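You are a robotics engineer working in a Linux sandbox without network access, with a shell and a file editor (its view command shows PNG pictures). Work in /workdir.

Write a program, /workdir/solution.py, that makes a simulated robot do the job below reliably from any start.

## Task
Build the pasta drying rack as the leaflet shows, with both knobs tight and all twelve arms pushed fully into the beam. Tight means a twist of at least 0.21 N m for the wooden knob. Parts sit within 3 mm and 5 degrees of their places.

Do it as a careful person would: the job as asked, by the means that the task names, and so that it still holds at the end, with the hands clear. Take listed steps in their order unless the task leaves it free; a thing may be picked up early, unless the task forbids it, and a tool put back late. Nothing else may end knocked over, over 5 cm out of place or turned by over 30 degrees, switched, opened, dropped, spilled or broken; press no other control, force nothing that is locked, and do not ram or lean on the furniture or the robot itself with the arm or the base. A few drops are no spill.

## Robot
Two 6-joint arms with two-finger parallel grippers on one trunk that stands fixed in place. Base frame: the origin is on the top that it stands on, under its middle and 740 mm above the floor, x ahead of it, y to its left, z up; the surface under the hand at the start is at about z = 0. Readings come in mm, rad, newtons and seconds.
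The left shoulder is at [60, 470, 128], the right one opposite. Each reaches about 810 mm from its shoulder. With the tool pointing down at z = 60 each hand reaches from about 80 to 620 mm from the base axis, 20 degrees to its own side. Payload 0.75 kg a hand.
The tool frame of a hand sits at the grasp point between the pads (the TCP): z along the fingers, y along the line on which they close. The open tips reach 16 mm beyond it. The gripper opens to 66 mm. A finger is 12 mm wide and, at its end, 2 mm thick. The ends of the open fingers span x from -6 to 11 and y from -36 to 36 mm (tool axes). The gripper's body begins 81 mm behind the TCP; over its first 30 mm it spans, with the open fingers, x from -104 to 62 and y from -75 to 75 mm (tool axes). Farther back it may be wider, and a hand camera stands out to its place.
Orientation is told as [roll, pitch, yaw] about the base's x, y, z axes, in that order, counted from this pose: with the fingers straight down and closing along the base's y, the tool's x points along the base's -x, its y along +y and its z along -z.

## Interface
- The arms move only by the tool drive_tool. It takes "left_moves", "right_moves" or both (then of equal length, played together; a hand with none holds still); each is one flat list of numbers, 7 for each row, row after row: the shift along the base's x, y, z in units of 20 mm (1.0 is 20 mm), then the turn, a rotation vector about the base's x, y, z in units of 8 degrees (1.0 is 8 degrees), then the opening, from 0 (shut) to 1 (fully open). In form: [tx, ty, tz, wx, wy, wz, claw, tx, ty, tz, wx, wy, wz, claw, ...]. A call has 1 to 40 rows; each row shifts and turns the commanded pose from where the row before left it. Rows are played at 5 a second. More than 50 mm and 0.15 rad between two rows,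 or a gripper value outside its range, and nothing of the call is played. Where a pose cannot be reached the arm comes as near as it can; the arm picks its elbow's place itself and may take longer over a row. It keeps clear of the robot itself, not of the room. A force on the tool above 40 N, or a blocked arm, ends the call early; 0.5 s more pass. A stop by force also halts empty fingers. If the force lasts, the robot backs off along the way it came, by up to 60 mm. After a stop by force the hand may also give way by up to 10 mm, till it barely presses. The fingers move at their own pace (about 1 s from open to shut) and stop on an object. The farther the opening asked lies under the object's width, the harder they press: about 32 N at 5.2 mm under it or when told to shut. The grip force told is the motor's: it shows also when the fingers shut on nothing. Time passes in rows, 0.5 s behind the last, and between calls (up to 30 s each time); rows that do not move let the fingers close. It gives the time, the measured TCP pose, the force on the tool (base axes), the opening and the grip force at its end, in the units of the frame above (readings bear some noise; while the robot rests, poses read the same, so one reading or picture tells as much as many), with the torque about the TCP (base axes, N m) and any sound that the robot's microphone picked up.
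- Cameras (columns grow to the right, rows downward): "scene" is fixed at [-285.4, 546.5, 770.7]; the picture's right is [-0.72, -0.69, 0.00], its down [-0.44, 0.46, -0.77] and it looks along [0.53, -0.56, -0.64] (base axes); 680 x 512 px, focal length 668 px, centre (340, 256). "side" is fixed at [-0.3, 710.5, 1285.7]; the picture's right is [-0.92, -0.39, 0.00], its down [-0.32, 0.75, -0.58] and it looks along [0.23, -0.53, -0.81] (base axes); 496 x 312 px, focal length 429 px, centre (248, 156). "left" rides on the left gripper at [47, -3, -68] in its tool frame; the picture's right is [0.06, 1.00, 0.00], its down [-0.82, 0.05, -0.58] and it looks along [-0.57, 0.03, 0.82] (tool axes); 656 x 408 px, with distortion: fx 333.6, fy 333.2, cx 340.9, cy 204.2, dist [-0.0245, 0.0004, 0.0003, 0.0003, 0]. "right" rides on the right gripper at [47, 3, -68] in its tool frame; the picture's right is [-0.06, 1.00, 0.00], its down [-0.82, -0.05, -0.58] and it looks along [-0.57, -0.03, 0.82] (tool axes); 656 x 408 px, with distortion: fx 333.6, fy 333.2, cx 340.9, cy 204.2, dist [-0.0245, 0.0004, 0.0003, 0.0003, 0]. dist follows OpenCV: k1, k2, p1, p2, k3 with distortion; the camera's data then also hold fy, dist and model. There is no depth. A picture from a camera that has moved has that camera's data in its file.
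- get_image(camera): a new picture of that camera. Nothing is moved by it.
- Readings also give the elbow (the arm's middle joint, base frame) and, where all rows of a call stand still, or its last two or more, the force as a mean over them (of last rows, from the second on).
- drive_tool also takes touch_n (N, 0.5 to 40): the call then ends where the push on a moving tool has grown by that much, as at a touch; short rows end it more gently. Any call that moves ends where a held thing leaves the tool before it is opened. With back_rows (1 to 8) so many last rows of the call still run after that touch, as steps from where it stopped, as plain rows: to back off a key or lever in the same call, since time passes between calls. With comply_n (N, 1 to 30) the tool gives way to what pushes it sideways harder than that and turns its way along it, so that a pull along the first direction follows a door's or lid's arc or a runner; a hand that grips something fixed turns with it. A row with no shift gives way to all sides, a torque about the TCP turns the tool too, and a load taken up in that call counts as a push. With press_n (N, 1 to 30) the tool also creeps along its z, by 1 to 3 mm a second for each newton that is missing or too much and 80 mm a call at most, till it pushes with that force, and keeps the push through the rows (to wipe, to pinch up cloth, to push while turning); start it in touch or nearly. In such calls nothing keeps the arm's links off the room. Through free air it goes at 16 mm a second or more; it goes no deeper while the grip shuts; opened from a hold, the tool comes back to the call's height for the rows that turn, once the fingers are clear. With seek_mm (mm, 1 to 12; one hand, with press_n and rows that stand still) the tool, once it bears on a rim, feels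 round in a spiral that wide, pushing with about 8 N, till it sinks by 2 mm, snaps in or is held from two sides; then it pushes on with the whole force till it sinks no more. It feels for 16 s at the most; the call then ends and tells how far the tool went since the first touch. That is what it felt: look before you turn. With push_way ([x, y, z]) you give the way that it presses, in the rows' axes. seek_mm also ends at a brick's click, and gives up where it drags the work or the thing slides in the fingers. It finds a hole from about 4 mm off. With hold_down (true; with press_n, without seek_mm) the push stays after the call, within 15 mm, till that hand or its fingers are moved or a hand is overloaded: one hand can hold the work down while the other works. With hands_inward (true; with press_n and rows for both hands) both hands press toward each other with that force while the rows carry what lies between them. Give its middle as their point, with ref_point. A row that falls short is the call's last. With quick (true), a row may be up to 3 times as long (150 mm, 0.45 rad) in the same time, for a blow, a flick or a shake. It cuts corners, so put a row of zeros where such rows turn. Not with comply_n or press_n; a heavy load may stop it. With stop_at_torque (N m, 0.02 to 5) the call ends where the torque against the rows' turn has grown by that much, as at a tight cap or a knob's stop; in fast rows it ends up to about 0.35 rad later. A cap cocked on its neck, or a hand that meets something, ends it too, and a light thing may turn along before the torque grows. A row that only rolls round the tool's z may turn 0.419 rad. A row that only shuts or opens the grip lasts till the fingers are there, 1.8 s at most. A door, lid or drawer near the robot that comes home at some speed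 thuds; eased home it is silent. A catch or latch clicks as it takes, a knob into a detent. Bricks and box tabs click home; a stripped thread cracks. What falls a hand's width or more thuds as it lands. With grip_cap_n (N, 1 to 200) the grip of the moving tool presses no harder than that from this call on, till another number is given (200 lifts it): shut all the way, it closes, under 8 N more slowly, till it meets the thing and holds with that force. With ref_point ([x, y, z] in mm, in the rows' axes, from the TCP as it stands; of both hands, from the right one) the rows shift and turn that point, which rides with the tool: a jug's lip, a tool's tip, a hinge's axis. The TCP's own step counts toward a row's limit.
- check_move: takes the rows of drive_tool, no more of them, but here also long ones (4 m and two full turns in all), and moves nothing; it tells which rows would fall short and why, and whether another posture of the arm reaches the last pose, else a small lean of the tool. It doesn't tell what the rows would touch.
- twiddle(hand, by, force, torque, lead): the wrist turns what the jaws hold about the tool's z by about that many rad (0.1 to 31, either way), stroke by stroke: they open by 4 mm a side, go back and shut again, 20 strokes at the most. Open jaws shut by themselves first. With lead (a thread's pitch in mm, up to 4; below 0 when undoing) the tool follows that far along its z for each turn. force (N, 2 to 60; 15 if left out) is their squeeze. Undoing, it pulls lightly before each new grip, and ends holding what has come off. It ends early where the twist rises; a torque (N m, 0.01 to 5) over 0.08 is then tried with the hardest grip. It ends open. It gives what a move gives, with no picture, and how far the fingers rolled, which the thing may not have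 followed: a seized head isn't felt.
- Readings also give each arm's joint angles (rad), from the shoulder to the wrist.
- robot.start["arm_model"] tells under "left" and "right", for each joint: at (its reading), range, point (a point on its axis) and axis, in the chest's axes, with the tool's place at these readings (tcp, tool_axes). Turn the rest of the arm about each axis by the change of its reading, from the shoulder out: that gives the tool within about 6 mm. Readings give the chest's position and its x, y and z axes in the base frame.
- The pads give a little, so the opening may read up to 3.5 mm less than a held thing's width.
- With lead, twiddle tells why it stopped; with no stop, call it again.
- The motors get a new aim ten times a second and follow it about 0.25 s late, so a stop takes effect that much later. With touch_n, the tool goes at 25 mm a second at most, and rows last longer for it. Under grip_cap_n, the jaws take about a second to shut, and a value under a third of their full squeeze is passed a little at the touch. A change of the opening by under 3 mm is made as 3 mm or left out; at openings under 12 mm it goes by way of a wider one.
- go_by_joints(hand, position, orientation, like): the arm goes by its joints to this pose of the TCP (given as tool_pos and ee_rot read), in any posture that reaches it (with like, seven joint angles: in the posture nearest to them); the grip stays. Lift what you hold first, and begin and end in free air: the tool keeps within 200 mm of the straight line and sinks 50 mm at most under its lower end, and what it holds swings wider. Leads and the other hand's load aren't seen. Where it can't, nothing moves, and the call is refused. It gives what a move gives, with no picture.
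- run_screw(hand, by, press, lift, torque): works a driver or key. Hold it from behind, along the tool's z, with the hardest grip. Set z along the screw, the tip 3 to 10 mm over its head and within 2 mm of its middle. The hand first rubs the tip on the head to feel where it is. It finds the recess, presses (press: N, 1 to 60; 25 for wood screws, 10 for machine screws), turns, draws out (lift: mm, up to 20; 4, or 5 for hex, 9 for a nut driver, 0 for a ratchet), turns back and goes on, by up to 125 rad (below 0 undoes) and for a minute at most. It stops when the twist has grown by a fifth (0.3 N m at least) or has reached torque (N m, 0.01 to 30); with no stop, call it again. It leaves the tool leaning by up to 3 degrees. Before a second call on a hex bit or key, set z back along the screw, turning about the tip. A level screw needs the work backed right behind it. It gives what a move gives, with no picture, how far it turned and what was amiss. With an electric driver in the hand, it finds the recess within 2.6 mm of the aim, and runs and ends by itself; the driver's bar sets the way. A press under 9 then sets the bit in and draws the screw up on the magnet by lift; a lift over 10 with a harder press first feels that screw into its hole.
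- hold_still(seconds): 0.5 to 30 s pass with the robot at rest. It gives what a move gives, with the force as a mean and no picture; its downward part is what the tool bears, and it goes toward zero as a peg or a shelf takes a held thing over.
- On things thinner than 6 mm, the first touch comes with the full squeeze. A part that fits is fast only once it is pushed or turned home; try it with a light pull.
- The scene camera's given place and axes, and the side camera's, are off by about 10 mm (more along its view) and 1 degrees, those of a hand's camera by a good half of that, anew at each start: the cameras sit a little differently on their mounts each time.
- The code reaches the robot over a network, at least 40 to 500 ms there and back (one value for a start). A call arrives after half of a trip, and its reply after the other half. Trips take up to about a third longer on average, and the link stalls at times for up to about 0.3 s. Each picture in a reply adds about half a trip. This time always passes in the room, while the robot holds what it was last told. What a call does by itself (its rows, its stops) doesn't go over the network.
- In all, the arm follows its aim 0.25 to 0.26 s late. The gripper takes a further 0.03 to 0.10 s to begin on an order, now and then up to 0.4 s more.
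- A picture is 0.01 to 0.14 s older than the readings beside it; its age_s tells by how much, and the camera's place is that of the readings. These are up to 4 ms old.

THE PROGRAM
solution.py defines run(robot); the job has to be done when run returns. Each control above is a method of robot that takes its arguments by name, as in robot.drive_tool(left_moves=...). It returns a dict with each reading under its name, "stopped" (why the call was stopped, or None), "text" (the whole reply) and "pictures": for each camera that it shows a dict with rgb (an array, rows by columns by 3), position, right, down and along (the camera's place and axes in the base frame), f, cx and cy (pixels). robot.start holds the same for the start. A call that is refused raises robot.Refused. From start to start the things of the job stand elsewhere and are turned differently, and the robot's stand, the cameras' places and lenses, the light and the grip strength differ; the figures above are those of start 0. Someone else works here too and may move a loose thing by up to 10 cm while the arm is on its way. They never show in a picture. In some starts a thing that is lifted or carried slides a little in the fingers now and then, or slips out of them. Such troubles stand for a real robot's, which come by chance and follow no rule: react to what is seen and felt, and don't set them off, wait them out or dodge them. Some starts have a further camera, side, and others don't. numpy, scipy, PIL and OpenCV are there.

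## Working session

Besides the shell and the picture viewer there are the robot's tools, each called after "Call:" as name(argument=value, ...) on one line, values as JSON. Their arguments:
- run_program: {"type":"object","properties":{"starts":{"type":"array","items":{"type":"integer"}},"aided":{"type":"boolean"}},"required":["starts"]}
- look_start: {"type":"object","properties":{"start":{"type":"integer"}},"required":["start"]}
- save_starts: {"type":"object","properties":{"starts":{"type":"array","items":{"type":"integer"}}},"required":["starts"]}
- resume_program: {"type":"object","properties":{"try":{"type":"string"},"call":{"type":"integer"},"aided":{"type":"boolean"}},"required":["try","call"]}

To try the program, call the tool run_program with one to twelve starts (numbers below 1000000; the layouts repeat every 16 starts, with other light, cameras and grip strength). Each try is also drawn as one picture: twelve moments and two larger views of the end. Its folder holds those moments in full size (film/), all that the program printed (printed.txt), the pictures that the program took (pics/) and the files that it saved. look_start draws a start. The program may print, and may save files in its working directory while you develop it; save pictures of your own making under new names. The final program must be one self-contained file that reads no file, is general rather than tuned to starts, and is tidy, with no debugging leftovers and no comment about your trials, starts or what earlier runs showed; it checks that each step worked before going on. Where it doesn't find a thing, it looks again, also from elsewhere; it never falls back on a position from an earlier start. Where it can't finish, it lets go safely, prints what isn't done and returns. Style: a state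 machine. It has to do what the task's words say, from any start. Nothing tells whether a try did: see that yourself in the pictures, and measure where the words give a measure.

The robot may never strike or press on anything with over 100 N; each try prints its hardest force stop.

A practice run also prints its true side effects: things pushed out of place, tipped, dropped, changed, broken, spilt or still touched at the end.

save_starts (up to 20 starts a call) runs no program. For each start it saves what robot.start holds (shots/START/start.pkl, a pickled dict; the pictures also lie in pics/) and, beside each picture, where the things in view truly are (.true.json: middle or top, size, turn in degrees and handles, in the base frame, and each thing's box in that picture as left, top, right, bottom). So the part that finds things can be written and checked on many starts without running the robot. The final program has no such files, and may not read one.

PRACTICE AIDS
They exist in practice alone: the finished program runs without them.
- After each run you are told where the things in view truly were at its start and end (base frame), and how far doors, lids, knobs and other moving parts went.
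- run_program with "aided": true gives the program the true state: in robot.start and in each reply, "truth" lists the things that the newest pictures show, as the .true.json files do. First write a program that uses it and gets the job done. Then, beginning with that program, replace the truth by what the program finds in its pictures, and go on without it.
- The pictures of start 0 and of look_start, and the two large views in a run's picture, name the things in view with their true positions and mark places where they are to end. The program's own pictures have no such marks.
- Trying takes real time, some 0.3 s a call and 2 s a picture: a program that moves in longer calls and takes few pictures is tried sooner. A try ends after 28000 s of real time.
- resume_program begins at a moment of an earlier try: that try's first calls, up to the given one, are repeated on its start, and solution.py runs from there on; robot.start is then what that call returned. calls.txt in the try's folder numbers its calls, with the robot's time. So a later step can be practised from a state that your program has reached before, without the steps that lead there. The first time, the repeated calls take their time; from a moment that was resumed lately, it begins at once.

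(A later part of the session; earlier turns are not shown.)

```bash
cd /workdir && ls && ls src dev runs && wc -l src/*.py && cat src/head.txt src/a_geometry.py src/b_shapes.py
```

```text
dev
pics
runs
shots
solution.py
src
start0
tmp
dev:
build.py
dry.py
e1.py
e10.py
e11.py
e2.py
e3.py
e4.py
e5.py
e6.py
e7.py
e8.py
e9.py
entry.py
harness.py
kin.py
m.py
mont.py
notes.py
t.py
t1.py
t10.py
t11.py
t12.py
t13.py
t14.py
t15.py
t16.py
t17.py
t18.py
t2.py
t3.py
t4.py
t5.py
t6.py
t7.py
t8.py
t9.py
util.py

runs:
002_start0
003_start1
003_start12
003_start3
003_start6
004_start10
005_start14
005_start5
006_start14
006_start5
007_start14
008_start14
009_start14
010_start14
011_start14
012_start14
013_start14
014_start14

src:
a_geometry.py
b_shapes.py
c_match.py
d_arm.py
e_belief.py
f_hand.py
g_room.py
h_sight.py
head.txt
i_motion.py
j_plan.py
k_skills.py
l_job.py
   96 src/a_geometry.py
  135 src/b_shapes.py
  244 src/c_match.py
   53 src/d_arm.py
  124 src/e_belief.py
  142 src/f_hand.py
  161 src/g_room.py
  261 src/h_sight.py
   91 src/i_motion.py
  224 src/j_plan.py
  121 src/k_skills.py
  134 src/l_job.py
 1786 total
"""Builds the pasta drying rack."""
import cv2
import numpy as np
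from scipy.spatial.transform import Rotation


# ---------------------------------------------------------------- geometry

EX, EY, EZ = np.eye(3)
DEG = np.pi / 180
norm = np.linalg.norm


def rx(a):
    c, s = np.cos(a), np.sin(a)
    return np.array([[1, 0, 0], [0, c, -s], [0, s, c]])


def ry(a):
    c, s = np.cos(a), np.sin(a)
    return np.array([[c, 0, s], [0, 1, 0], [-s, 0, c]])


def rz(a):
    c, s = np.cos(a), np.sin(a)
    return np.array([[c, -s, 0], [s, c, 0], [0, 0, 1]])


def rvec(R):
    axis = 0.5 * np.array([R[2, 1] - R[1, 2], R[0, 2] - R[2, 0], R[1, 0] - R[0, 1]])
    s, c = np.sqrt(axis @ axis), 0.5 * (R[0, 0] + R[1, 1] + R[2, 2] - 1)
    if c < -0.99:
        return Rotation.from_matrix(R).as_rotvec()
    return axis if s < 1e-9 else axis * (np.arctan2(s, c) / s)


def rmat(v):
    return cv2.Rodrigues(np.array(v, float))[0]


def skew(v):
    return np.array([[0, -v[2], v[1]], [v[2], 0, -v[0]], [-v[1], v[0], 0]])


def unit(v):
    return np.asarray(v, float) / max(norm(v), 1e-9)


def wrap(a, period=2 * np.pi):
    return (a + period / 2) % period - period / 2


def pose(R=None, p=(0, 0, 0)):
    T = np.eye(4)
    if R is not None:
        T[:3, :3] = R
    T[:3, 3] = p
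    return T


def shift(x=0.0, y=0.0, z=0.0):
    return pose(None, (x, y, z))


def inv(T):
    return pose(T[:3, :3].T, -T[:3, :3].T @ T[:3, 3])


def apply(T, points):
    return np.asarray(points, float) @ T[:3, :3].T + T[:3, 3]


def step(xi):
    """The pose change that a six-vector (shift, rotation vector) stands for."""
    return pose(rmat(xi[3:]), xi[:3])


def between(A, B):
    """The six-vector, in the axes of pose A, that leads from A to B."""
    return np.concatenate([A[:3, :3].T @ (B[:3, 3] - A[:3, 3]), rvec(A[:3, :3].T @ B[:3, :3])])


def adjoint(T):
    """Carries small six-vectors from the axes of T to those that T is given in."""
    A = np.zeros((6, 6))
    A[:3, :3] = A[3:, 3:] = T[:3, :3]
    A[:3, 3:] = skew(T[:3, 3]) @ T[:3, :3]
    return A


def spread(mm, degrees):
    """A pose covariance from standard deviations."""
    return np.diag(np.concatenate([np.ones(3) * mm, np.ones(3) * degrees * DEG]) ** 2)


def heading(T):
    return np.arctan2(T[1, 0], T[0, 0])
from a_geometry import *  # dev


# ---------------------------------------------------------------- the parts' shapes

class Shape:
    """Edges to look for, and solids that hide things, in a part's own axes."""

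    def __init__(self):
        self.lines = []   # from, to, the normals of the two faces, the way to the darker side
        self.rings = []   # centre, outward axis, radius, whether it is the rim of a dark hole
        self.rods = []    # from, to, radius
        self.boxes = []   # low corner, high corner

    def line(self, a, b, n1, n2, dark=(0, 0, 0)):
        self.lines.append(np.array([a, b, n1, n2, dark], float))

    def box(self, low, high):
        self.boxes.append(np.array([low, high], float))

    def prism(self, outline, half):
        """Edges of a counter-clockwise (x, z) outline drawn out along y."""
        points = [np.array([x, 0, z], float) for x, z in outline]
        sides = list(zip(points, points[1:] + points[:1]))
        normals = [unit(np.cross(EY, b - a)) for a, b in sides]
        for i, (a, b) in enumerate(sides):
            self.line(a - half * EY, a + half * EY, normals[i], normals[i - 1])
            for s in (-1, 1):
                self.line(a + s * half * EY, b + s * half * EY, normals[i], s * EY)

    def block(self, x0, x1, half, z0, z1):
        self.prism([(x0, z0), (x1, z0), (x1, z1), (x0, z1)], half)
        self.box((x0, -half, z0), (x1, half, z1))

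    def ring(self, centre, axis, radius, hole=False):
        self.rings.append((np.array(centre, float), np.array(axis, float), radius, hole))

    def rod(self, a, b, radius, bevel=0.0):
        a, b = np.array(a, float), np.array(b, float)
        self.rods.append((a, b, radius))
        self.ring(a, unit(a - b), radius - bevel)
        self.ring(b, unit(b - a), radius - bevel)

    def balls(self):
        """Rows of x, y, z and radius that roughly fill the shape."""
        out = []
        for low, high in self.boxes:
            radius = min(high - low) / 2
            counts = np.ceil((high - low - 2 * radius) / (1.6 * radius) - 0.01).astype(int) + 1
            grid = np.meshgrid(*[np.linspace(a + radius, b - radius, n) for a, b, n in zip(low, high, counts)])
            out += [(*p, 1.25 * radius) for p in np.reshape(grid, (3, -1)).T]
        for a, b, radius in self.rods:
            inset = min(radius, norm(b - a) / 2) * unit(b - a)
            out += [(*p, 1.2 * radius) for p in np.linspace(a + inset, b - inset, int(norm(b - a) / 14) + 1)]
        return np.array(out)


# Long parts lie along their own x. Outer sizes are those that show, a little inside the rounded edges.
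SLOT_X, POST_X = 105.0, 46.0
ARM_XS = (-115.0, -69.0, -23.0, 23.0, 69.0, 115.0)
TENON, STUD = 22.0, 40.0


def base_shape():
    s = Shape()
    a, b, end, m = SLOT_X - 15.35, SLOT_X + 15.2, 134.2, 10.05
    s.prism([(-end, -14.3), (end, -14.3), (end, 15), (b, 15), (b, 0.4), (a, 0.4), (a, 15),
             (-a, 15), (-a, 0.4), (-b, 0.4), (-b, 15), (-end, 15)], 34.7)
    for x0, x1, top in ((-end, end, 0.4), (-a, a, 15), (b, end, 15), (-end, -b, 15)):
        s.box((x0, -34.7, -14.3), (x1, 34.7, top))
    for x in (-POST_X, POST_X):
        for out in (EX, EY, -EX, -EY):
            middle, along = np.array([x, 0, 15]) + m * out, np.cross(EZ, out)
            s.line(middle - m * along, middle + m * along, EZ, EZ, -out)
    return s


def foot_shape():
    s = Shape()
    n, end, low, high = 35.4, 79.7, -14.3, 14.7
    s.prism([(-end, low), (-n, low), (-n, -0.6), (n, -0.6), (n, low), (end, low), (end, high), (-end, high)], 14.55)
    for x0, x1, bottom in ((-end, end, -0.6), (-end, -n, low), (n, end, low)):
        s.box((x0, -14.55, bottom), (x1, 14.55, high))
    return s


def post_shape():
    s = Shape()
    s.block(-99.7, 99.7, 14.7, -14.7, 14.7)
    s.block(-100 - TENON, -99.7, 9.85, -9.85, 9.85)
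    s.rod((99.7, 0, 0), (99.7 + STUD, 0, 0), 3.6, 0.3)
    return s


def beam_shape():
    s = Shape()
    s.block(-134.7, 134.7, 19.45, -12.7, 12.4)
    for side in (-1, 1):
        for x in (-POST_X, POST_X):
            s.ring((x, 0, 12.9 * side), side * EZ, 4.35, hole=True)
        for x in ARM_XS:
            s.ring((x, 20.2 * side, 0), side * EY, 4.95, hole=True)
    return s


def rod_shape(a, b, radius, bevel):
    s = Shape()
    s.rod(a, b, radius, bevel)
    return s


def leaflet_shape():
    """The sheet, leaning back from its lower edge."""
    s = Shape()
    half, top = 210 * EY, np.array([148.5, 0, 257])
    front = unit(np.cross(top, EY))
    for a, b, dark in ((-half, half, -top), (half, half + top, EY), (-half, top - half, -EY), (top - half, top + half, top)):
        s.line(a + 2 * EZ, b + 2 * EZ, front, front, dark)
    return s


def finger_shape(gap):
    """The straight edges that the fingers show to their own camera, in tool axes."""
    s = Shape()
    for side in (-1, 1):
        for a, b, dark in (((8.78, 1.85, 15.4), (16.99, 20.39, -26.1), (0, -side, -1)),
                           ((0.0, -0.05, 15.85), (7.8, -0.05, 15.85), (0, side, 0)),
                           ((-1.36, -0.06, 15.4), (-19.12, 4.93, -33.1), (0, side, 0))):
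            s.line(*[(x, side * (gap / 2 + y), z) for x, y, z in (a, b)], EX, EX, dark)
    return s


SHAPES = {'base': base_shape(), 'foot': foot_shape(), 'post': post_shape(), 'beam': beam_shape(),
          'knob': rod_shape((0, 0, -11), (0, 0, 11), 14.0, 0.5),
          'arm': rod_shape((-75, 0, 0), (75, 0, 0), 4.9, 0.4), 'leaflet': leaflet_shape()}
```

```bash
cd /workdir && cat src/c_match.py src/d_arm.py src/e_belief.py
```

```text
from b_shapes import *  # dev


# ---------------------------------------------------------------- fitting shapes to pictures

class View:
    """A picture freed of lens distortion, with maps of its edges."""

    BINS = 8

    def __init__(self, picture):
        self.f = float(picture['f'])
        self.centre = np.array([picture['cx'], picture['cy']], float) - 0.5
        rgb = np.ascontiguousarray(picture['rgb'], dtype=np.uint8)
        self.h, self.w = rgb.shape[:2]
        if picture.get('dist') is not None:
            ideal = np.array([[self.f, 0, self.centre[0]], [0, self.f, self.centre[1]], [0, 0, 1]])
            real = ideal.copy()
            real[1, 1] = picture.get('fy', self.f)
            maps = cv2.initUndistortRectifyMap(real, np.array(picture['dist'], float), None, ideal,
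                                               (self.w, self.h), cv2.CV_32FC1)
            rgb = cv2.remap(rgb, *maps, cv2.INTER_CUBIC, borderMode=cv2.BORDER_REPLICATE)
        self.rgb = rgb
        self.given = pose(Rotation.from_matrix(
            np.array([picture['right'], picture['down'], picture['along']], float).T).as_matrix(), picture['position'])
        self.smooth = cv2.GaussianBlur(rgb.astype(np.float32), (0, 0), 0.7)
        self.floor = 0.2 * float(np.percentile(self.smooth[::4, ::4], 80)) + 2
        self.hidden = np.zeros((self.h, self.w), bool)
        self.maps = {}

    def project(self, points):
        return points[..., :2] / np.maximum(points[..., 2:], 1.0) * self.f + self.centre

    def rays(self, pixels):
        pixels = np.asarray(pixels, float)
        return np.concatenate([(pixels - self.centre) / self.f, np.ones(pixels.shape[:-1] + (1,))], -1)

    def shows(self, pixels, border=4):
        u, v = np.round(pixels).astype(int).T
        inside = (u >= border) & (u < self.w - border) & (v >= border) & (v < self.h - border)
        return inside & ~self.hidden[np.clip(v, 0, self.h - 1), np.clip(u, 0, self.w - 1)]

    def colours(self, pixels):
        flat = pixels.reshape(len(pixels), -1, 2).astype(np.float32)
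        found = cv2.remap(self.smooth, flat, None, cv2.INTER_CUBIC, borderMode=cv2.BORDER_REPLICATE)
        return found.reshape(pixels.shape[:-1] + (3,))

    def edge_map(self, reach):
        """For each edge direction, how strong an edge lies within about `reach` pixels."""
        if not self.maps:
            tone = np.log(cv2.GaussianBlur(self.smooth, (0, 0), 0.8) + self.floor)
            gx, gy = (cv2.Sobel(tone, cv2.CV_32F, *d, scale=1 / 8) for d in ((1, 0), (0, 1)))
            xx, yy, xy = (gx * gx).mean(2), (gy * gy).mean(2), (gx * gy).mean(2)
            power = np.hypot(xx - yy, 2 * xy) + 1e-12
            strength = power / (power + 0.02 ** 2) * np.sqrt(power / cv2.dilate(power, np.ones((3, 3))))
            strength[self.hidden] = 0
            cos2, sin2 = (xx - yy) / power, 2 * xy / power
            self.maps[0] = [(strength * np.maximum(cos2 * np.cos(a) + sin2 * np.sin(a), 0) ** 4).astype(np.float32)
                            for a in np.arange(self.BINS) * 2 * np.pi / self.BINS]
        if reach not in self.maps:
            kernel = np.ones((reach // 2 * 2 + 1,) * 2)
            stack = np.array([cv2.GaussianBlur(cv2.dilate(m, kernel), (0, 0), 0.5 * reach) for m in self.maps[0]])
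            stack[:, self.hidden] = stack[:, [0, -1], :] = stack[:, :, [0, -1]] = 0.3
            self.maps[reach] = stack
        return self.maps[reach]

    def edges_near(self, pixels, normals, polarity, reach):
        """Offsets along the normals, and strengths, of the edges that cross them."""
        offsets = np.arange(-reach - 1, reach + 1.01, 0.5)
        tangents = normals[:, ::-1] * [1, -1]
        grid = (pixels[:, None, None] + offsets[None, :, None, None] * normals[:, None, None]
                + np.array([-1.4, 0, 1.4])[None, None, :, None] * tangents[:, None, None])
        profile = self.colours(grid).mean(2)
        slope = profile[:, 2:] - profile[:, :-2]
        size = np.sqrt((slope ** 2).mean(2))
        size[slope.sum(2) * polarity[:, None] > 0] = 0
        before, here, after = size[:, :-2], size[:, 1:-1], size[:, 2:]
        place = offsets[2:-2] + 0.25 * (after - before) / np.maximum(2 * here - before - after, 1e-6)
        contrast = ((slope[:, 1:-1] / (profile[:, 2:-2] + self.floor)) ** 2).mean(2)
        peak = (here > before) & (here >= after)
        return np.where(peak, place, 99.0), peak * contrast / (contrast + 0.025 ** 2)


def blocked(shape, eye, points, slack=0.6):
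    """Whether the shape's solids stand between the eye and each point (all in the shape's axes)."""
    rays = points - eye
    rays[np.abs(rays) < 1e-9] = 1e-9
    out = np.zeros(len(points), bool)
    for low, high in shape.boxes:
        t0, t1 = (low + slack - eye) / rays, (high - slack - eye) / rays
        enter, leave = np.minimum(t0, t1).max(1), np.maximum(t0, t1).min(1)
        out |= (enter < leave) & (enter < 1) & (leave > 0)
    for a, b, radius in shape.rods:
        axis = unit(b - a)
        along, start = rays @ axis + 1e-9, (eye - a) @ axis
        across, offset = rays - along[:, None] * axis, eye - a - start * axis
        qa, qb = (across ** 2).sum(1) + 1e-9, across @ offset
        root = np.sqrt(np.maximum(qb ** 2 - qa * (offset @ offset - (radius - slack) ** 2), 0))
        t0, t1 = (slack - start) / along, (norm(b - a) - slack - start) / along
        enter = np.maximum((-qb - root) / qa, np.minimum(t0, t1))
        leave = np.minimum((-qb + root) / qa, np.maximum(t0, t1))
        out |= (enter < leave) & (enter < 1) & (leave > 0)
    return out


def outline_points(shape, eye, f, spacing=4.0):
    """Points on the edges that face the eye: places, tangents, dark sides and edge numbers."""
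    groups = []

    def straight(a, b, dark):
        ra, rb = norm(a - eye), norm(b - eye)
        count = min(int(norm((a - eye) / ra - (b - eye) / rb) * f / spacing), 70)
        if count >= 1:
            t = (np.arange(count) + 1) / (count + 1)
            t = t * ra / (t * ra + (1 - t) * rb)
            groups.append((a + t[:, None] * (b - a), np.tile(unit(b - a), (count, 1)), np.tile(dark, (count, 1))))

    for a, b, n1, n2, dark in shape.lines:
        if max(n1 @ (eye - a), n2 @ (eye - a)) >= 0:
            straight(a, b, dark)
    for a, b, radius in shape.rods:
        axis = unit(b - a)
        toward = eye - a - ((eye - a) @ axis) * axis
        lean = radius / max(norm(toward), 1e-6)
        if lean < 1:
            for s in (-1, 1):
                out = radius * (lean * unit(toward) + s * np.sqrt(1 - lean ** 2) * skew(axis) @ unit(toward))
                straight(a + out, b + out, np.zeros(3))
    for centre, axis, radius, hole in shape.rings:
        facing = axis @ unit(eye - centre)
        if hole and facing < 0.2:
            continue
        count = int(np.clip(2 * np.pi * radius * f / norm(eye - centre) / 3, 8, 48))
        angle = np.arange(count) * 2 * np.pi / count
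        u = unit(skew(axis) @ [0.6, 0.5, 0.62])
        out = np.outer(np.cos(angle), u) + np.outer(np.sin(angle), skew(axis) @ u)
        if facing <= 0:
            out = out[out @ (eye - centre) > radius]
        groups.append((centre + radius * out, out @ skew(axis).T, -out * hole))
    if not groups:
        return np.zeros((0, 3)), np.zeros((0, 3)), np.zeros((0, 3)), np.zeros(0, int)
    points, tangents, dark = (np.concatenate(part) for part in zip(*groups))
    return points, tangents, dark, np.repeat(np.arange(len(groups)), [len(g[0]) for g in groups])


class Outline:
    """The visible edge points of a shape at pose T in a camera's axes, and how they move with T."""

    def __init__(self, view, shape, T, others=()):
        eye = inv(T)[:3, 3]
        points, tangents, dark, edge = outline_points(shape, eye, view.f)
        seen = apply(T, points)
        keep = (seen[:, 2] > 25) & view.shows(view.project(seen)) & ~blocked(shape, eye, points)
        for other, back in others:
            keep[keep] = ~blocked(other, back[:3, 3], apply(back, seen[keep]), -0.5)
        self.points, self.edge, seen = points[keep], edge[keep], seen[keep]
        self.count = len(seen)
        self.pixels = view.project(seen)
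        lens = np.zeros((self.count, 2, 3))
        lens[:, 0, 0] = lens[:, 1, 1] = view.f / seen[:, 2]
        lens[:, :, 2] = -view.f * seen[:, :2] / seen[:, 2:] ** 2
        lens = lens @ T[:3, :3]
        self.motion = np.concatenate([lens, np.cross(self.points[:, None], lens)], 2)
        along = np.einsum('nij,nj->ni', lens, tangents[keep])
        self.normals = along[:, ::-1] * [-1, 1] / np.maximum(norm(along, axis=1, keepdims=True), 1e-9)
        self.polarity = np.sign(np.einsum('ni,nij,nj->n', self.normals, lens, dark[keep]))
        self.jacobian = np.einsum('ni,nij->nj', self.normals, self.motion)


class Fit:
    """A fitted pose T, with the measurement `rows @ xi = values` about it."""

    def __init__(self, T, rows=None, values=None, count=0, support=0.0, score=-np.inf):
        self.T, self.rows, self.values = T, rows, values
        self.count, self.support, self.score = count, support, score


def root(covariance):
    values, vectors = np.linalg.eigh(covariance)
    return vectors * np.sqrt(np.maximum(values, 1e-14))


def search(view, shape, T, covariance, others, rng, keep=3):
    """The best distinct poses of an annealed random search within the covariance."""
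    outline = Outline(view, shape, T, others)
    if outline.count < 8:
        return []
    pick = rng.permutation(outline.count)[:220]
    scale = root(covariance)
    motion = (outline.motion[pick] @ scale).reshape(-1, 6)
    _, sizes, axes = np.linalg.svd(motion / np.sqrt(len(pick)), full_matrices=False)
    if sizes[0] < 1.0:
        return []
    scale, motion = scale @ axes.T, (motion @ axes.T).astype(np.float32)
    normals = outline.normals[pick]
    bins = np.round(np.arctan2(normals[:, 1], normals[:, 0]) / np.pi * View.BINS).astype(int) % View.BINS
    origin = (outline.pixels[pick] + 0.5).astype(np.float32)
    tries = rng.normal(size=(3000 if sizes[0] > 8 else 800, 6)) * np.where(sizes > 1, 1.3, 0.5)
    for reach in [r for r in (12, 6, 6, 3, 3, 1, 1) if r <= max(sizes[0], 3)]:
        pixels = (origin + (tries.astype(np.float32) @ motion.T).reshape(len(tries), -1, 2)).astype(np.int32)
        votes = view.edge_map(reach)[bins, np.clip(pixels[..., 1], 0, view.h - 1),
                                     np.clip(pixels[..., 0], 0, view.w - 1)].mean(1)
        ranked = tries[np.argsort(0.004 * (tries ** 2).sum(1) - votes)[:300]]
        best = []
        while len(ranked) and len(best) < 10:
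            best.append(ranked[0])
            ranked = ranked[norm((ranked - ranked[0]) * sizes, axis=1) > max(reach, 3)]
        jitter = rng.normal(size=(len(best), 70, 6)) * np.minimum(0.5 * reach / sizes, 0.5)
        jitter[:, 0] = 0
        tries = (np.array(best)[:, None] + jitter).reshape(-1, 6)
    return [T @ step(scale @ z) for z in best[:keep]]


def refine(view, shape, start, expected, covariance, others):
    """Draws the shape's edges onto the picture's, from a pose within a few pixels."""
    T, pull = start, np.linalg.inv(covariance)
    for reach, widths in ((7, (3.0, 2.2, 1.6)), (4, (1.5, 1.1, 0.9)), (3, (0.8, 0.7, 0.7))):
        outline = Outline(view, shape, T, others)
        if outline.count < 8:
            return Fit(T)
        places, strengths = view.edges_near(outline.pixels, outline.normals, outline.polarity, reach)
        J, xi, prior = outline.jacobian, np.zeros(6), between(T, expected)
        for width in widths:
            votes = strengths ** 2 * np.exp(-0.5 * ((places - (J @ xi)[:, None]) / width) ** 2)
            total = votes.sum(1)
            aim, trust = (votes * places).sum(1) / (total + 1e-12), total / (total + 0.1)
            shared = np.bincount(outline.edge, trust)[outline.edge]
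            weight = trust / (0.45 ** 2 + 0.22 ** 2 * shared)
            xi = np.linalg.solve(J.T @ (weight[:, None] * J) + pull, J.T @ (weight * aim) + pull @ prior)
        T = T @ step(xi)
    hit = (strengths * np.exp(-0.5 * (places - (J @ xi)[:, None]) ** 2)).max(1)
    support = float(np.minimum(hit / 0.5, 1).mean())
    off = between(expected, T)
    fit = Fit(T, np.sqrt(weight)[:, None] * J, np.sqrt(weight) * (aim - J @ xi), outline.count, support,
              (support + hit.mean() - 0.6) * outline.count / (outline.count + 25) - 0.006 * off @ pull @ off)
    fit.outline, fit.residual, fit.trust, fit.hit = outline, aim - J @ xi, trust, hit  # dev
    return fit


def match(view, shape, expected, covariance, others=()):
    """The pose of a shape in a camera's axes that suits both the picture and the expectation."""
    starts = search(view, shape, expected, covariance, others, np.random.default_rng(0))
    fits = [refine(view, shape, start, expected, covariance, others) for start in starts + [expected]]
    return max(fits, key=lambda fit: fit.score)
from c_match import *  # dev


# ---------------------------------------------------------------- an arm's kinematics, from its shoulder

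AXES = np.array([EZ, EY, EY, EX, EY, EX])
CROSS = np.array([skew(axis) for axis in AXES])
OFFSETS = np.array([(0, 0, 0), (0, 0, 0), (59.55, 0, 300), (300, 0, 0), (0, 0, 0), (0, 0, 0)])
FLANGE = pose(ry(np.pi / 2), (199.7, 0, 0))
LOW = np.array([-2.9, -1.6, 0.62, -2.9, 0.25, -2.9])
HIGH = np.array([2.9, 1.17, 2.95, 2.9, 2.12, 2.9])


def links(q):
    """The poses of the six links, for one posture or a stack of them."""
    angle = (np.asarray(q) - [0, 0, np.pi / 2, 0, 0, 0])[..., None, None]
    T = np.zeros(angle.shape[:-2] + (4, 4))
    T[..., :3, :3] = np.eye(3) + np.sin(angle) * CROSS + (1 - np.cos(angle)) * (CROSS @ CROSS)
    T[..., :3, 3], T[..., 3, 3] = OFFSETS, 1
    for j in range(1, 6):
        T[..., j, :, :] = T[..., j - 1, :, :] @ T[..., j, :, :]
    return T


def fk(q):
    return links(q)[..., 5, :, :] @ FLANGE


def ik(T):
    """The elbow-up posture with the wrist bent forward, for one tool pose or a stack of them."""
    x, y, z = np.moveaxis(T[..., :3, 3] - FLANGE[0, 3] * T[..., :3, 2], -1, 0)
    upper, fore, crank = norm(OFFSETS[2]), norm(OFFSETS[3]), np.arctan2(OFFSETS[2, 0], OFFSETS[2, 2])
    bend = np.arccos(np.clip((x * x + y * y + z * z - upper ** 2 - fore ** 2) / (2 * upper * fore), -1, 1))
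    lean = np.arctan2(np.hypot(x, y), z) - np.arctan2(fore * np.sin(bend), upper + fore * np.cos(bend))
    q = np.stack([np.arctan2(y, x), lean - crank, bend + crank] + [0 * x] * 3, -1)
    M = np.swapaxes(links(q)[..., 2, :3, :3], -1, -2) @ T[..., :3, :3] @ FLANGE[:3, :3].T
    q[..., 3] = np.arctan2(M[..., 1, 0], -M[..., 2, 0])
    q[..., 4] = np.arccos(np.clip(M[..., 0, 0], -1, 1))
    q[..., 5] = np.arctan2(M[..., 0, 1], M[..., 0, 2])
    return q


def leeway(q):
    """How far the joint nearest to the end of its range is from there."""
    return np.minimum(q - LOW, HIGH - q).min(-1)


def jacobian(q):
    """How the tool moves, in its own axes, with each joint."""
    L = links(q)
    tool = L[5] @ FLANGE
    axes = np.einsum('jab,jb->ja', L[:, :3, :3], AXES)
    return np.concatenate([np.cross(axes, tool[:3, 3] - L[:, :3, 3]) @ tool[:3, :3], axes @ tool[:3, :3]], 1).T
from d_arm import *  # dev


# ---------------------------------------------------------------- what is known of where things are

class Node:
    """An estimated pose, given in the axes of its parent (or of the base frame)."""

    def __init__(self, T, parent=None):
        self.T, self.parent, self.index = T, parent, None

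    def motion(self):
        return np.eye(6)

    def nudge(self, xi):
        self.T = self.T @ step(xi)

    @property
    def world(self):
        return self.T if self.parent is None else self.parent.world @ self.T

    @property
    def place(self):
        return self.world[:3, 3]


class Linkage(Node):
    """An arm from shoulder to tool. What is estimated is how far its joint readings are off."""

    def __init__(self, parent):
        super().__init__(np.eye(4), parent)
        self.q, self.offsets = np.zeros(6), np.zeros(6)

    def read(self, q):
        self.q, self.T = q, fk(q + self.offsets)

    def motion(self):
        return jacobian(self.q + self.offsets)

    def nudge(self, xi):
        self.offsets = self.offsets + xi
        self.read(self.q)


class Belief:
    """One Kalman filter over a tree of poses: arms, cameras and parts."""

    def __init__(self):
        self.nodes, self.P = [], np.zeros((0, 0))

    def add(self, node, covariance):
        node.index = slice(len(self.P), len(self.P) + 6)
        self.nodes.append(node)
        self.P = np.pad(self.P, (0, 6))
        self.loosen(node, covariance)
        return node

    def loosen(self, node, covariance):
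        self.P[node.index, node.index] += covariance

    def fade(self, node, keep, covariance):
        """Forgets part of what is known of a node, towards the given covariance."""
        self.P[node.index] *= keep
        self.P[:, node.index] *= keep
        self.loosen(node, (1 - keep ** 2) * covariance)

    def reset(self, node, T, covariance, parent=None):
        node.T, node.parent = T, parent
        self.fade(node, 0.0, covariance)

    def locate(self, node):
        """A node's pose in the base frame, and how it moves with the state."""
        if node is None:
            return np.eye(4), np.zeros((6, len(self.P)))
        T, J = self.locate(node.parent)
        J = adjoint(inv(node.T)) @ J
        J[:, node.index] += node.motion()
        return T @ node.T, J

    def relative(self, origin, node):
        (A, JA), (B, JB) = self.locate(origin), self.locate(node)
        T = inv(A) @ B
        return T, JB - adjoint(inv(T)) @ JA

    def predict(self, origin, node):
        T, J = self.relative(origin, node)
        return T, J @ self.P @ J.T

    def attach(self, node, parent):
        """From now on the node rides with another parent."""
        T, J = self.relative(parent, node)
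        node.T, node.parent = pose(rmat(rvec(T[:3, :3])), T[:3, 3]), parent
        self.P[node.index] = J @ self.P
        self.P[:, node.index] = self.P @ J.T

    def innovation(self, origin, node, fit, noise):
        T, J = self.relative(origin, node)
        axes, rows = np.linalg.qr(fit.rows)
        H = rows @ J
        return H, axes.T @ fit.values - rows @ between(fit.T, T), np.eye(len(H)) + rows @ noise @ rows.T + H @ self.P @ H.T

    def surprise(self, origin, node, fit, noise):
        """The squared Mahalanobis distance of a measurement from what is expected."""
        _, miss, S = self.innovation(origin, node, fit, noise)
        return float(miss @ np.linalg.solve(S, miss))

    def measure(self, origin, node, fit, noise):
        H, miss, S = self.innovation(origin, node, fit, noise)
        gain = np.linalg.solve(S, H @ self.P).T
        change = gain @ miss
        self.P -= gain @ S @ gain.T
        self.P = (self.P + self.P.T) / 2 + np.diag((0.03 * change) ** 2)   # room for the error of linearising
        for each in self.nodes:
            each.nudge(change[each.index])

    def tell(self, origin, node, T, covariance):
        """Takes in that the node is at pose T from the origin."""
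        self.measure(origin, node, Fit(T, np.linalg.inv(root(covariance)), np.zeros(6)), np.zeros((6, 6)))


def turned(covariance, R):
    """A pose covariance given in outer axes, in those of a thing whose orientation is R."""
    A = adjoint(pose(R.T))
    return A @ covariance @ A.T
```

```bash
cd /workdir && cat src/f_hand.py src/g_room.py src/i_motion.py
```

```text
from e_belief import *  # dev


# ---------------------------------------------------------------- the hands

OPEN = 66.0                                                   # the widest gap between the fingers
LEVERS = np.array([520, 520, 430, 200, 220, 120])              # mm that the hand sweeps per radian of each joint
STIFFNESS = np.array([43, 265, 227, 10, 37, 10.4]) * 1000     # N mm per radian
SLACK = spread(0.7, 0.2)                                       # what the model of an arm leaves unexplained


class Trouble(Exception):
    """A step did not go as it should."""


def travel(a, b):
    return norm((a - b) * LEVERS, axis=-1)


def sag(q):
    """How far each joint's aim has to lead it to bear the arm's weight."""
    L = links(q)
    axes, origins = np.einsum('...jab,jb->...ja', L[..., :3, :3], AXES), L[..., :3, 3]
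    gripper = origins[..., 5:, :] + 90 * L[..., 5:, :3, 0]
    moments = np.cross(axes, gripper - origins)[..., 2]
    moments[..., 1] += 0.8 * np.cross(axes[..., 1, :], origins[..., 2, :])[..., 2]
    return moments * [0, 0.5, 0.5, 1.2, 0.6, 0] * DEG / 300


def play(q):
    """How far friction lets each joint trail its aim. The shoulder's grows with its load."""
    return np.array([0.17, 0.33, 0.38, 0.15, 0.18, 0.22]) * DEG + np.abs(sag(q)) * [0, 0.5, 0, 0, 0, 0]


ARM_BALLS = {1: [(0, 0, z, 50) for z in range(135, 301, 55)],
             2: [(0, 0, 0, 62)] + [(x, 0, 0, 55) for x in range(60, 301, 60)],
             4: [(45, 0, 0, 46)]}
BODY_BALLS = [(0, -35, -98, 33), (0, 0, -110, 40), (0, 35, -98, 33), (53, 0, -76, 16), (32, 0, -88, 14),
              (-50, 0, -122, 24), (-82, 0, -110, 35)]
FINGER_BALLS = [(1, 1.5, 13, 3), (6, 1.5, 13, 3), (0, 3.5, 6, 4.5), (7, 3.5, 6, 4.5), (-2, 5.5, -3, 6), (7, 5.5, -3, 6),
                (-4, 9, -15, 8.5), (7, 9, -15, 8.5), (-7, 13, -30, 12), (6, 13, -30, 12), (0, 18, -55, 23), (0, 22, -85, 25)]


class Hand:
    """One arm with its gripper and camera: its readings, its estimated pose and the rows that move it."""

    def __init__(self, name, belief, start):
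        self.name, self.belief = name, belief
        self.side = 1 if name == 'left' else -1
        self.stand = belief.add(Node(shift(60, 470 * self.side, 128)), spread((5, 5, 3), 0.4))
        self.linkage = belief.add(Linkage(self.stand), np.diag(np.square(np.array([1.2, 0.6, 0.6, 2.5, 1.8, 2.2]) * DEG)))
        self.tool = belief.add(Node(np.eye(4), self.linkage), SLACK)
        self.read(start)
        mount = inv(self.tool.world) @ View(start['pictures'][name]).given
        self.camera = belief.add(Node(mount, self.tool), spread((3.5, 3.5, 6), 0.45))
        self.opening, self.load = OPEN, None
        self.aim, self.course, self.way, self.push = self.q + sag(self.q), self.q, np.zeros(6), np.zeros(6)

    @property
    def q(self):
        return self.linkage.q

    def read(self, reply):
        def reading(key):
            return np.array(reply[f'{self.name}_{key}'], float)

        q = reading('joint angles')[[0, 1, 3, 4, 5, 6]] * [-self.side, 1, 1, -self.side, 1, -self.side]
        told = pose(Rotation.from_euler('xyz', reading('ee_rot')).as_matrix() @ ry(np.pi),
                    reading('tool_pos') - (60, 470 * self.side, 128))
        weights = np.array([1, 1, 1, 200, 200, 200]) / 300
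        J = weights[:, None] * jacobian(q)
        q = q + np.linalg.solve(J.T @ J + np.eye(6), J.T @ (weights * between(fk(q), told)))
        moved = travel(q, self.q)
        if moved > 1.2:
            keep = 0.85 * np.exp(-moved / 500)
            self.tool.T = step(keep * between(np.eye(4), self.tool.T))
            self.belief.fade(self.tool, keep, SLACK)
        else:
            self.belief.fade(self.tool, 0.98, SLACK)
        self.linkage.read(q)
        self.gap, self.force, self.torque = float(reading('finger_gap')), reading('ft_force'), reading('torque')

    def posture(self, T):
        """The joint readings at which the tool truly is at T (one pose or a stack)."""
        return ik(inv(self.stand.T) @ T @ inv(self.tool.T)) - self.linkage.offsets

    def pose_at(self, q):
        return self.stand.T @ fk(q + self.linkage.offsets) @ self.tool.T

    def line(self, A, B):
        """Postures along the straight way between two tool poses."""
        xi = between(A, B)
        count = int(max(norm(xi[:3]) / 10, norm(xi[3:]) / 0.05)) + 2
        return self.posture(np.array([A @ step(t * xi) for t in np.linspace(0, 1, count)]))

    def balls(self, q, gap, extra=()):
        """Centres, for each of a stack of postures, and radii of balls that fill arm, gripper and fingers."""
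        L = self.stand.T @ links(q + self.linkage.offsets)
        fingers = [(x, s * (gap / 2 + y), z, r) for x, y, z, r in FINGER_BALLS for s in (-1, 1)]
        groups = [(L[:, j], np.array(balls, float)) for j, balls in ARM_BALLS.items()]
        groups.append((L[:, 5] @ FLANGE @ self.tool.T, np.array(BODY_BALLS + fingers + list(extra))))
        centres = [balls[:, :3] @ np.swapaxes(T[:, :3, :3], 1, 2) + T[:, None, :3, 3] for T, balls in groups]
        return np.concatenate(centres, 1), np.concatenate([balls[:, 3] for _, balls in groups])

    def forget_aim(self):
        """The robot has set its aim to where the arm stands."""
        self.aim, self.course, self.push = self.q.copy(), self.q.copy(), np.zeros(6)
        self.way = np.clip(-sag(self.q) / play(self.q), -1, 1)

    def rows(self, path, speed, force=None, point=(0, 0, 0)):
        """Rows for drive_tool that lead the arm through these postures, ahead of its sag and friction.

        In free air they start from where the arm truly is. With a force, to be exerted at a point of the tool by
        the end, they carry on the course of the rows before, from which a touch may have kept the arm."""
        corners = [self.q if force is None and not self.push.any() else self.course] + list(path)
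        fine = np.concatenate([np.linspace(a, b, int(travel(a, b) / 5) + 2 + 6 // len(path))[1:]
                               for a, b in zip(corners, corners[1:])])
        bias = self.aim - corners[0] - sag(corners[0]) - self.way * play(corners[0]) - self.push
        push = np.zeros(6)
        if force is not None:
            pull = self.pose_at(fine[-1])[:3, :3].T @ force
            push = jacobian(fine[-1] + self.linkage.offsets).T @ np.concatenate([pull, np.cross(point, pull)]) / STIFFNESS
        aims, last = [self.aim], corners[0]
        for q, trail, lead in zip(fine, play(fine), sag(fine) + np.linspace(self.push, push, len(fine) + 1)[1:]):
            self.way = np.clip(self.way + (q - last) * LEVERS / 0.8, -1, 1)
            bias = bias * np.exp(-travel(q, last) / 300)
            aims.append(q + lead + self.way * trail + bias)
            last = q
        aims, self.aim, self.course, self.push = np.array(aims), aims[-1], fine[-1], push
        T = fk(aims)
        turns = np.arccos(np.clip((np.einsum('nij,nij->n', T[1:, :3, :3], T[:-1, :3, :3]) - 1) / 2, -1, 1))
        effort = np.max([norm(np.diff(T[:, :3, 3], axis=0), axis=1) / 46, turns / 0.138,
                         np.abs(np.diff(aims, axis=0)).max(1) / 0.22], 0)
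        done = np.concatenate([[0], np.cumsum(effort + 1e-9)])
        count = int(done[-1] / speed) + 1
        paces = np.ones(1) if count == 1 and done[-1] < 0.3 else np.array([0.5] + [1] * (count - 1) + [0.5, 0.15])
        marks = np.concatenate([[0], np.cumsum(paces)]) * done[-1] / paces.sum()
        T = fk(np.array([np.interp(marks, done, aim) for aim in aims.T]).T)
        return [self.row(B[:3, 3] - A[:3, 3], rvec(B[:3, :3] @ A[:3, :3].T)) for A, B in zip(T, T[1:])]

    def row(self, move=(0, 0, 0), turn=(0, 0, 0)):
        return [float(v) for v in (*np.divide(move, 20), *np.divide(turn, 8 * DEG), self.opening / OPEN)]
from f_hand import *  # dev
from scipy.sparse.csgraph import dijkstra


# ---------------------------------------------------------------- the room, and ways through it

COUNTS = {'base': 1, 'beam': 1, 'post': 2, 'foot': 2, 'arm': 12, 'knob': 2}
MARGIN = 20.0   # mm to keep from everything on a free move


class Part(Node):
    """A thing on the table. Once it is fitted, `seat` tells where."""

    def __init__(self, kind, T, parent):
        super().__init__(T, parent)
        self.kind, self.seat = kind, None

    @property
    def shape(self):
        return SHAPES[self.kind]

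    def balls(self, T):
        balls = self.shape.balls()
        return np.column_stack([apply(T, balls[:, :3]), balls[:, 3]])


class Solids:
    """Rounded boxes to keep clear of."""

    def __init__(self):
        self.items = []

    def box(self, low, high, T=np.eye(4), radius=0.0):
        self.items.append((inv(T @ shift(*np.add(low, high) / 2)), np.subtract(high, low) / 2, radius))

    def rod(self, a, b, radius):
        axis = unit(np.subtract(b, a))
        across = unit(np.cross(axis, [0.6, 0.5, 0.62]))
        self.box((0, 0, 0), (norm(np.subtract(b, a)), 0, 0), pose(np.array([axis, across, np.cross(axis, across)]).T, a), radius)

    def part(self, shape, T):
        for low, high in shape.boxes:
            self.box(low, high, T)
        for a, b, radius in shape.rods:
            inset = min(radius, norm(b - a) / 2 - 1) * unit(b - a)
            self.rod(*apply(T, [a + inset, b - inset]), 1.1 * radius)

    def distance(self, centres, radii):
        """The least distance of the balls from the solids, for each set of centres."""
        least = np.full(centres.shape[:-1], 500.0)
        for back, half, radius in self.items:
            out = np.abs(centres @ back[:3, :3].T + back[:3, 3]) - half
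            least = np.minimum(least, np.sqrt((np.maximum(out, 0) ** 2).sum(-1)) + np.minimum(out.max(-1), 0) - radius)
        return (least - radii).min(-1)


class Room:
    """Everything that has been found, and what that leaves free for the arms."""

    def __init__(self, start):
        self.belief = Belief()
        self.hands = [Hand(name, self.belief, start) for name in ('left', 'right')]
        self.cameras = {hand.name: hand.camera for hand in self.hands}
        self.cameras['scene'] = self.belief.add(Node(View(start['pictures']['scene']).given), spread((8, 8, 16), 0.9))
        self.parts, self.leaflet, self.trays = [], None, []
        self.back_wall, self.right_wall, self.left_bound = 800.0, -760.0, 345.0

    def other(self, hand):
        return self.hands[hand is self.hands[0]]

    def all(self, kind):
        return [part for part in self.parts if part.kind == kind]

    def missing(self, kind):
        return COUNTS[kind] - len(self.all(kind))

    @property
    def base(self):
        return self.all('base')[0]

    def fixtures(self):
        """Walls, the robot's own stands, the leaflet, the trays and the neighbouring work place."""
        solids = Solids()
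        solids.box((self.back_wall, -2000, -100), (2000, 2000, 2000))
        solids.box((-2000, -2000, -100), (2000, self.right_wall, 2000))
        for x, y, z in ((200, self.left_bound, 40), (200, 500, 150), (470, 440, 270)):
            solids.box((x, y, -100), (2000, 2000, z))
        solids.rod((0, 0, 0), (0, 0, 50), 52)
        solids.rod((0, 0, 50), (-180, 0, 585), 32)
        for hand in self.hands:
            x, y, _ = hand.stand.place
            solids.rod((x, y, 0), (x, y, 70), 75)
            solids.box((x - 200, y - 85, -20), (x + 85, y + 85, 0), radius=22)
        if self.leaflet is not None:
            solids.box((0, -212, 0), (6, 212, 302), self.leaflet.world @ pose(ry(30 * DEG)))
            solids.box((0, -212, 0), (190, 212, 4), self.leaflet.world)
        for T in self.trays:
            for x in (-45, 45):
                solids.box((x - 5, -125, -19), (x + 5, 125, -2), T)
        return solids

    def obstacles(self, skip=(), table=True, fixtures=True):
        solids = self.fixtures() if fixtures else Solids()
        if table:
            solids.box((-2000, -2000, -500), (2000, 2000, 0))
        for part in self.parts:
            if part not in skip:
                solids.part(part.shape, part.world)
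        return solids

    def clearance(self, hand, q, solids, gap, extra=(), other=True):
        """How far the arm stays from the solids and from the other arm, for each of a stack of postures."""
        centres, radii = hand.balls(q, gap, extra)
        least = solids.distance(centres, radii)
        if other:
            partner = self.other(hand)
            (theirs,), sizes = partner.balls(partner.q[None], partner.gap)
            squares = (centres ** 2).sum(-1)[..., None] + (theirs ** 2).sum(-1) - 2 * centres @ theirs.T
            least = np.minimum(least, ((np.sqrt(np.maximum(squares, 0)) - sizes).min(-1) - radii).min(-1))
        return least

    def route(self, hand, goal):
        """Postures that lead freely to the goal: the shortest way over a random road map, checked as needed."""
        solids = self.obstacles([hand.load])
        extra = () if hand.load is None else hand.load.balls(hand.load.T)
        gap, ends = max(hand.gap, hand.opening), np.array([hand.q, goal])
        at_ends = self.clearance(hand, ends, solids, gap, extra)

        def free(q):
            needed = np.minimum((at_ends - 2 + 0.12 * travel(q[:, None], ends)).min(1), MARGIN)
            return self.clearance(hand, q, solids, gap, extra) >= needed

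        def passable(a, b):
            q = np.linspace(a, b, int(travel(a, b) / 14) + 2)
            return free(q[::5]).all() and free(q).all()

        if passable(*ends):
            return [goal]
        rng = np.random.default_rng(0)
        for count, scatter in ((120, 0.25), (300, 0.6)):
            raised = hand.posture(np.array([shift(z=z) @ T for T in hand.pose_at(ends) for z in (40, 90, 160, 240)]))
            drawn = ends[0] + rng.uniform(-0.1, 1.1, (count, 1)) * (ends[1] - ends[0]) + rng.normal(0, scatter, (count, 6))
            drawn[:, 1] -= rng.uniform(0, 0.6, count)
            stops = np.clip(np.concatenate([raised, drawn]), LOW, HIGH)
            stops = np.concatenate([ends, stops[free(stops)]])
            lengths, checked = travel(stops[:, None], stops) + 30, set()
            for _ in range(150):
                total, before = dijkstra(lengths, indices=1, return_predecessors=True)
                if not np.isfinite(total[0]):
                    break
                way = [0]
                while way[-1] != 1:
                    way.append(before[way[-1]])
                for a, b in zip(way, way[1:]):
                    if (a, b) not in checked and not passable(stops[a], stops[b]):
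                        lengths[a, b] = lengths[b, a] = np.inf
                        break
                    checked.add((a, b))
                else:
                    return list(stops[way[1:]])
        raise Trouble(f'no free way for the {hand.name} arm')
from h_sight import *  # dev


# ---------------------------------------------------------------- moving and looking

BEST_RAY = unit([0, -0.2, 1])   # where in its picture a hand camera sees past the fingers best


def frame(z, y):
    """The orientation with this z axis and a y axis near the given one."""
    z = unit(z)
    x = unit(np.cross(y, z))
    return np.array([x, np.cross(z, x), z]).T


class Body:
    """The robot's controls, kept in step with what is known of the room."""

    def __init__(self, robot):
        self.robot, self.room = robot, Room(robot.start)
        self.belief = self.room.belief

    def call(self, control, **arguments):
        try:
            reply = getattr(self.robot, control)(**arguments)
        except self.robot.Refused as refusal:
            raise Trouble(f'{control} was refused: {refusal}')
        for hand in self.room.hands:
            hand.read(reply)
        return reply

    def drive(self, hand, rows, **options):
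        for first in range(0, len(rows), 40):
            reply = self.call('drive_tool', **{f'{hand.name}_moves': sum(rows[first:first + 40], [])}, **options)
            if reply['stopped']:
                hand.forget_aim()
                break
        return reply

    def move(self, hand, path, speed=1.0, force=None, point=(0, 0, 0)):
        stopped = self.drive(hand, hand.rows(path, speed, force, point))['stopped']
        if stopped:
            raise Trouble(f'the {hand.name} arm was stopped: {stopped}')

    def go(self, hand, goal):
        """Takes the arm to a posture, round all obstacles."""
        self.move(hand, self.room.route(hand, goal))

    def glide(self, hand, T, speed=0.4):
        """Takes the tool straight to a pose."""
        path = hand.line(hand.tool.world, T)
        if np.abs(np.diff(np.vstack([hand.q, path]), axis=0)).max() > 1:
            raise Trouble(f'the {hand.name} wrist cannot follow')
        self.move(hand, path[1:], speed)

    def press(self, hand, T, force=(0, 0, 0), point=(0, 0, 0), speed=0.12):
        """Steers the tool to a pose while it may be in touch with something, to bear on that with the force."""
        self.move(hand, hand.line(hand.pose_at(hand.course), T)[1:], speed, force, point)

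    def settle(self, hand, T, tolerance=1.0, point=(0, 0, 0), tries=5):
        """Corrects the tool's pose till a point that rides with it is within the tolerance. Gives what is left."""
        for left in range(tries, -1, -1):
            miss = between(hand.tool.world @ shift(*point), T @ shift(*point))
            error = max(norm(miss[:3]), 60 * norm(miss[3:]))
            note('settle', hand, miss, T)  # dev
            if error < tolerance or not left:
                return error
            self.move(hand, [hand.posture(T)], 0.3)

    def grip(self, hand, opening):
        hand.opening = opening
        return self.drive(hand, [hand.row()])

    def photograph(self, name):
        return Sight(self.room, name, self.robot.get_image(camera=name)['pictures'][name])

    def vantage(self, hand, point, distance, way=-EZ, unlike=None):
        """A free posture from which the hand's camera sees the point, looking about along `way`."""
        rng = np.random.default_rng(1)
        ways = np.array([unit(way + rng.normal(0, scatter, 3)) for scatter in np.linspace(0, 0.6, 400)])
        mount = inv(hand.camera.T @ pose(frame(BEST_RAY, EY)))
        q = hand.posture(np.array([pose(frame(d, rng.normal(size=3)), point - distance * d) for d in ways]) @ mount)
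        cost = travel(q, hand.q) / 1000 + 1.5 * norm(ways - way, axis=1) ** 2
        if unlike is not None:
            cost += np.maximum(0, 1.2 - np.abs(q - unlike)[:, 5])
        solids, fixtures = self.room.obstacles([hand.load]), self.room.fixtures()
        rays = point - np.linspace(40, distance, 30)[:, None] * ways[:, None]
        extra = () if hand.load is None else hand.load.balls(hand.load.T)
        good = ((leeway(q) > 0.05) & (fixtures.distance(rays, 10.0) > 0)
                & (self.room.clearance(hand, q, solids, OPEN, extra) > MARGIN + 10))
        return q[good][np.argmin(cost[good])] if good.any() else None
```

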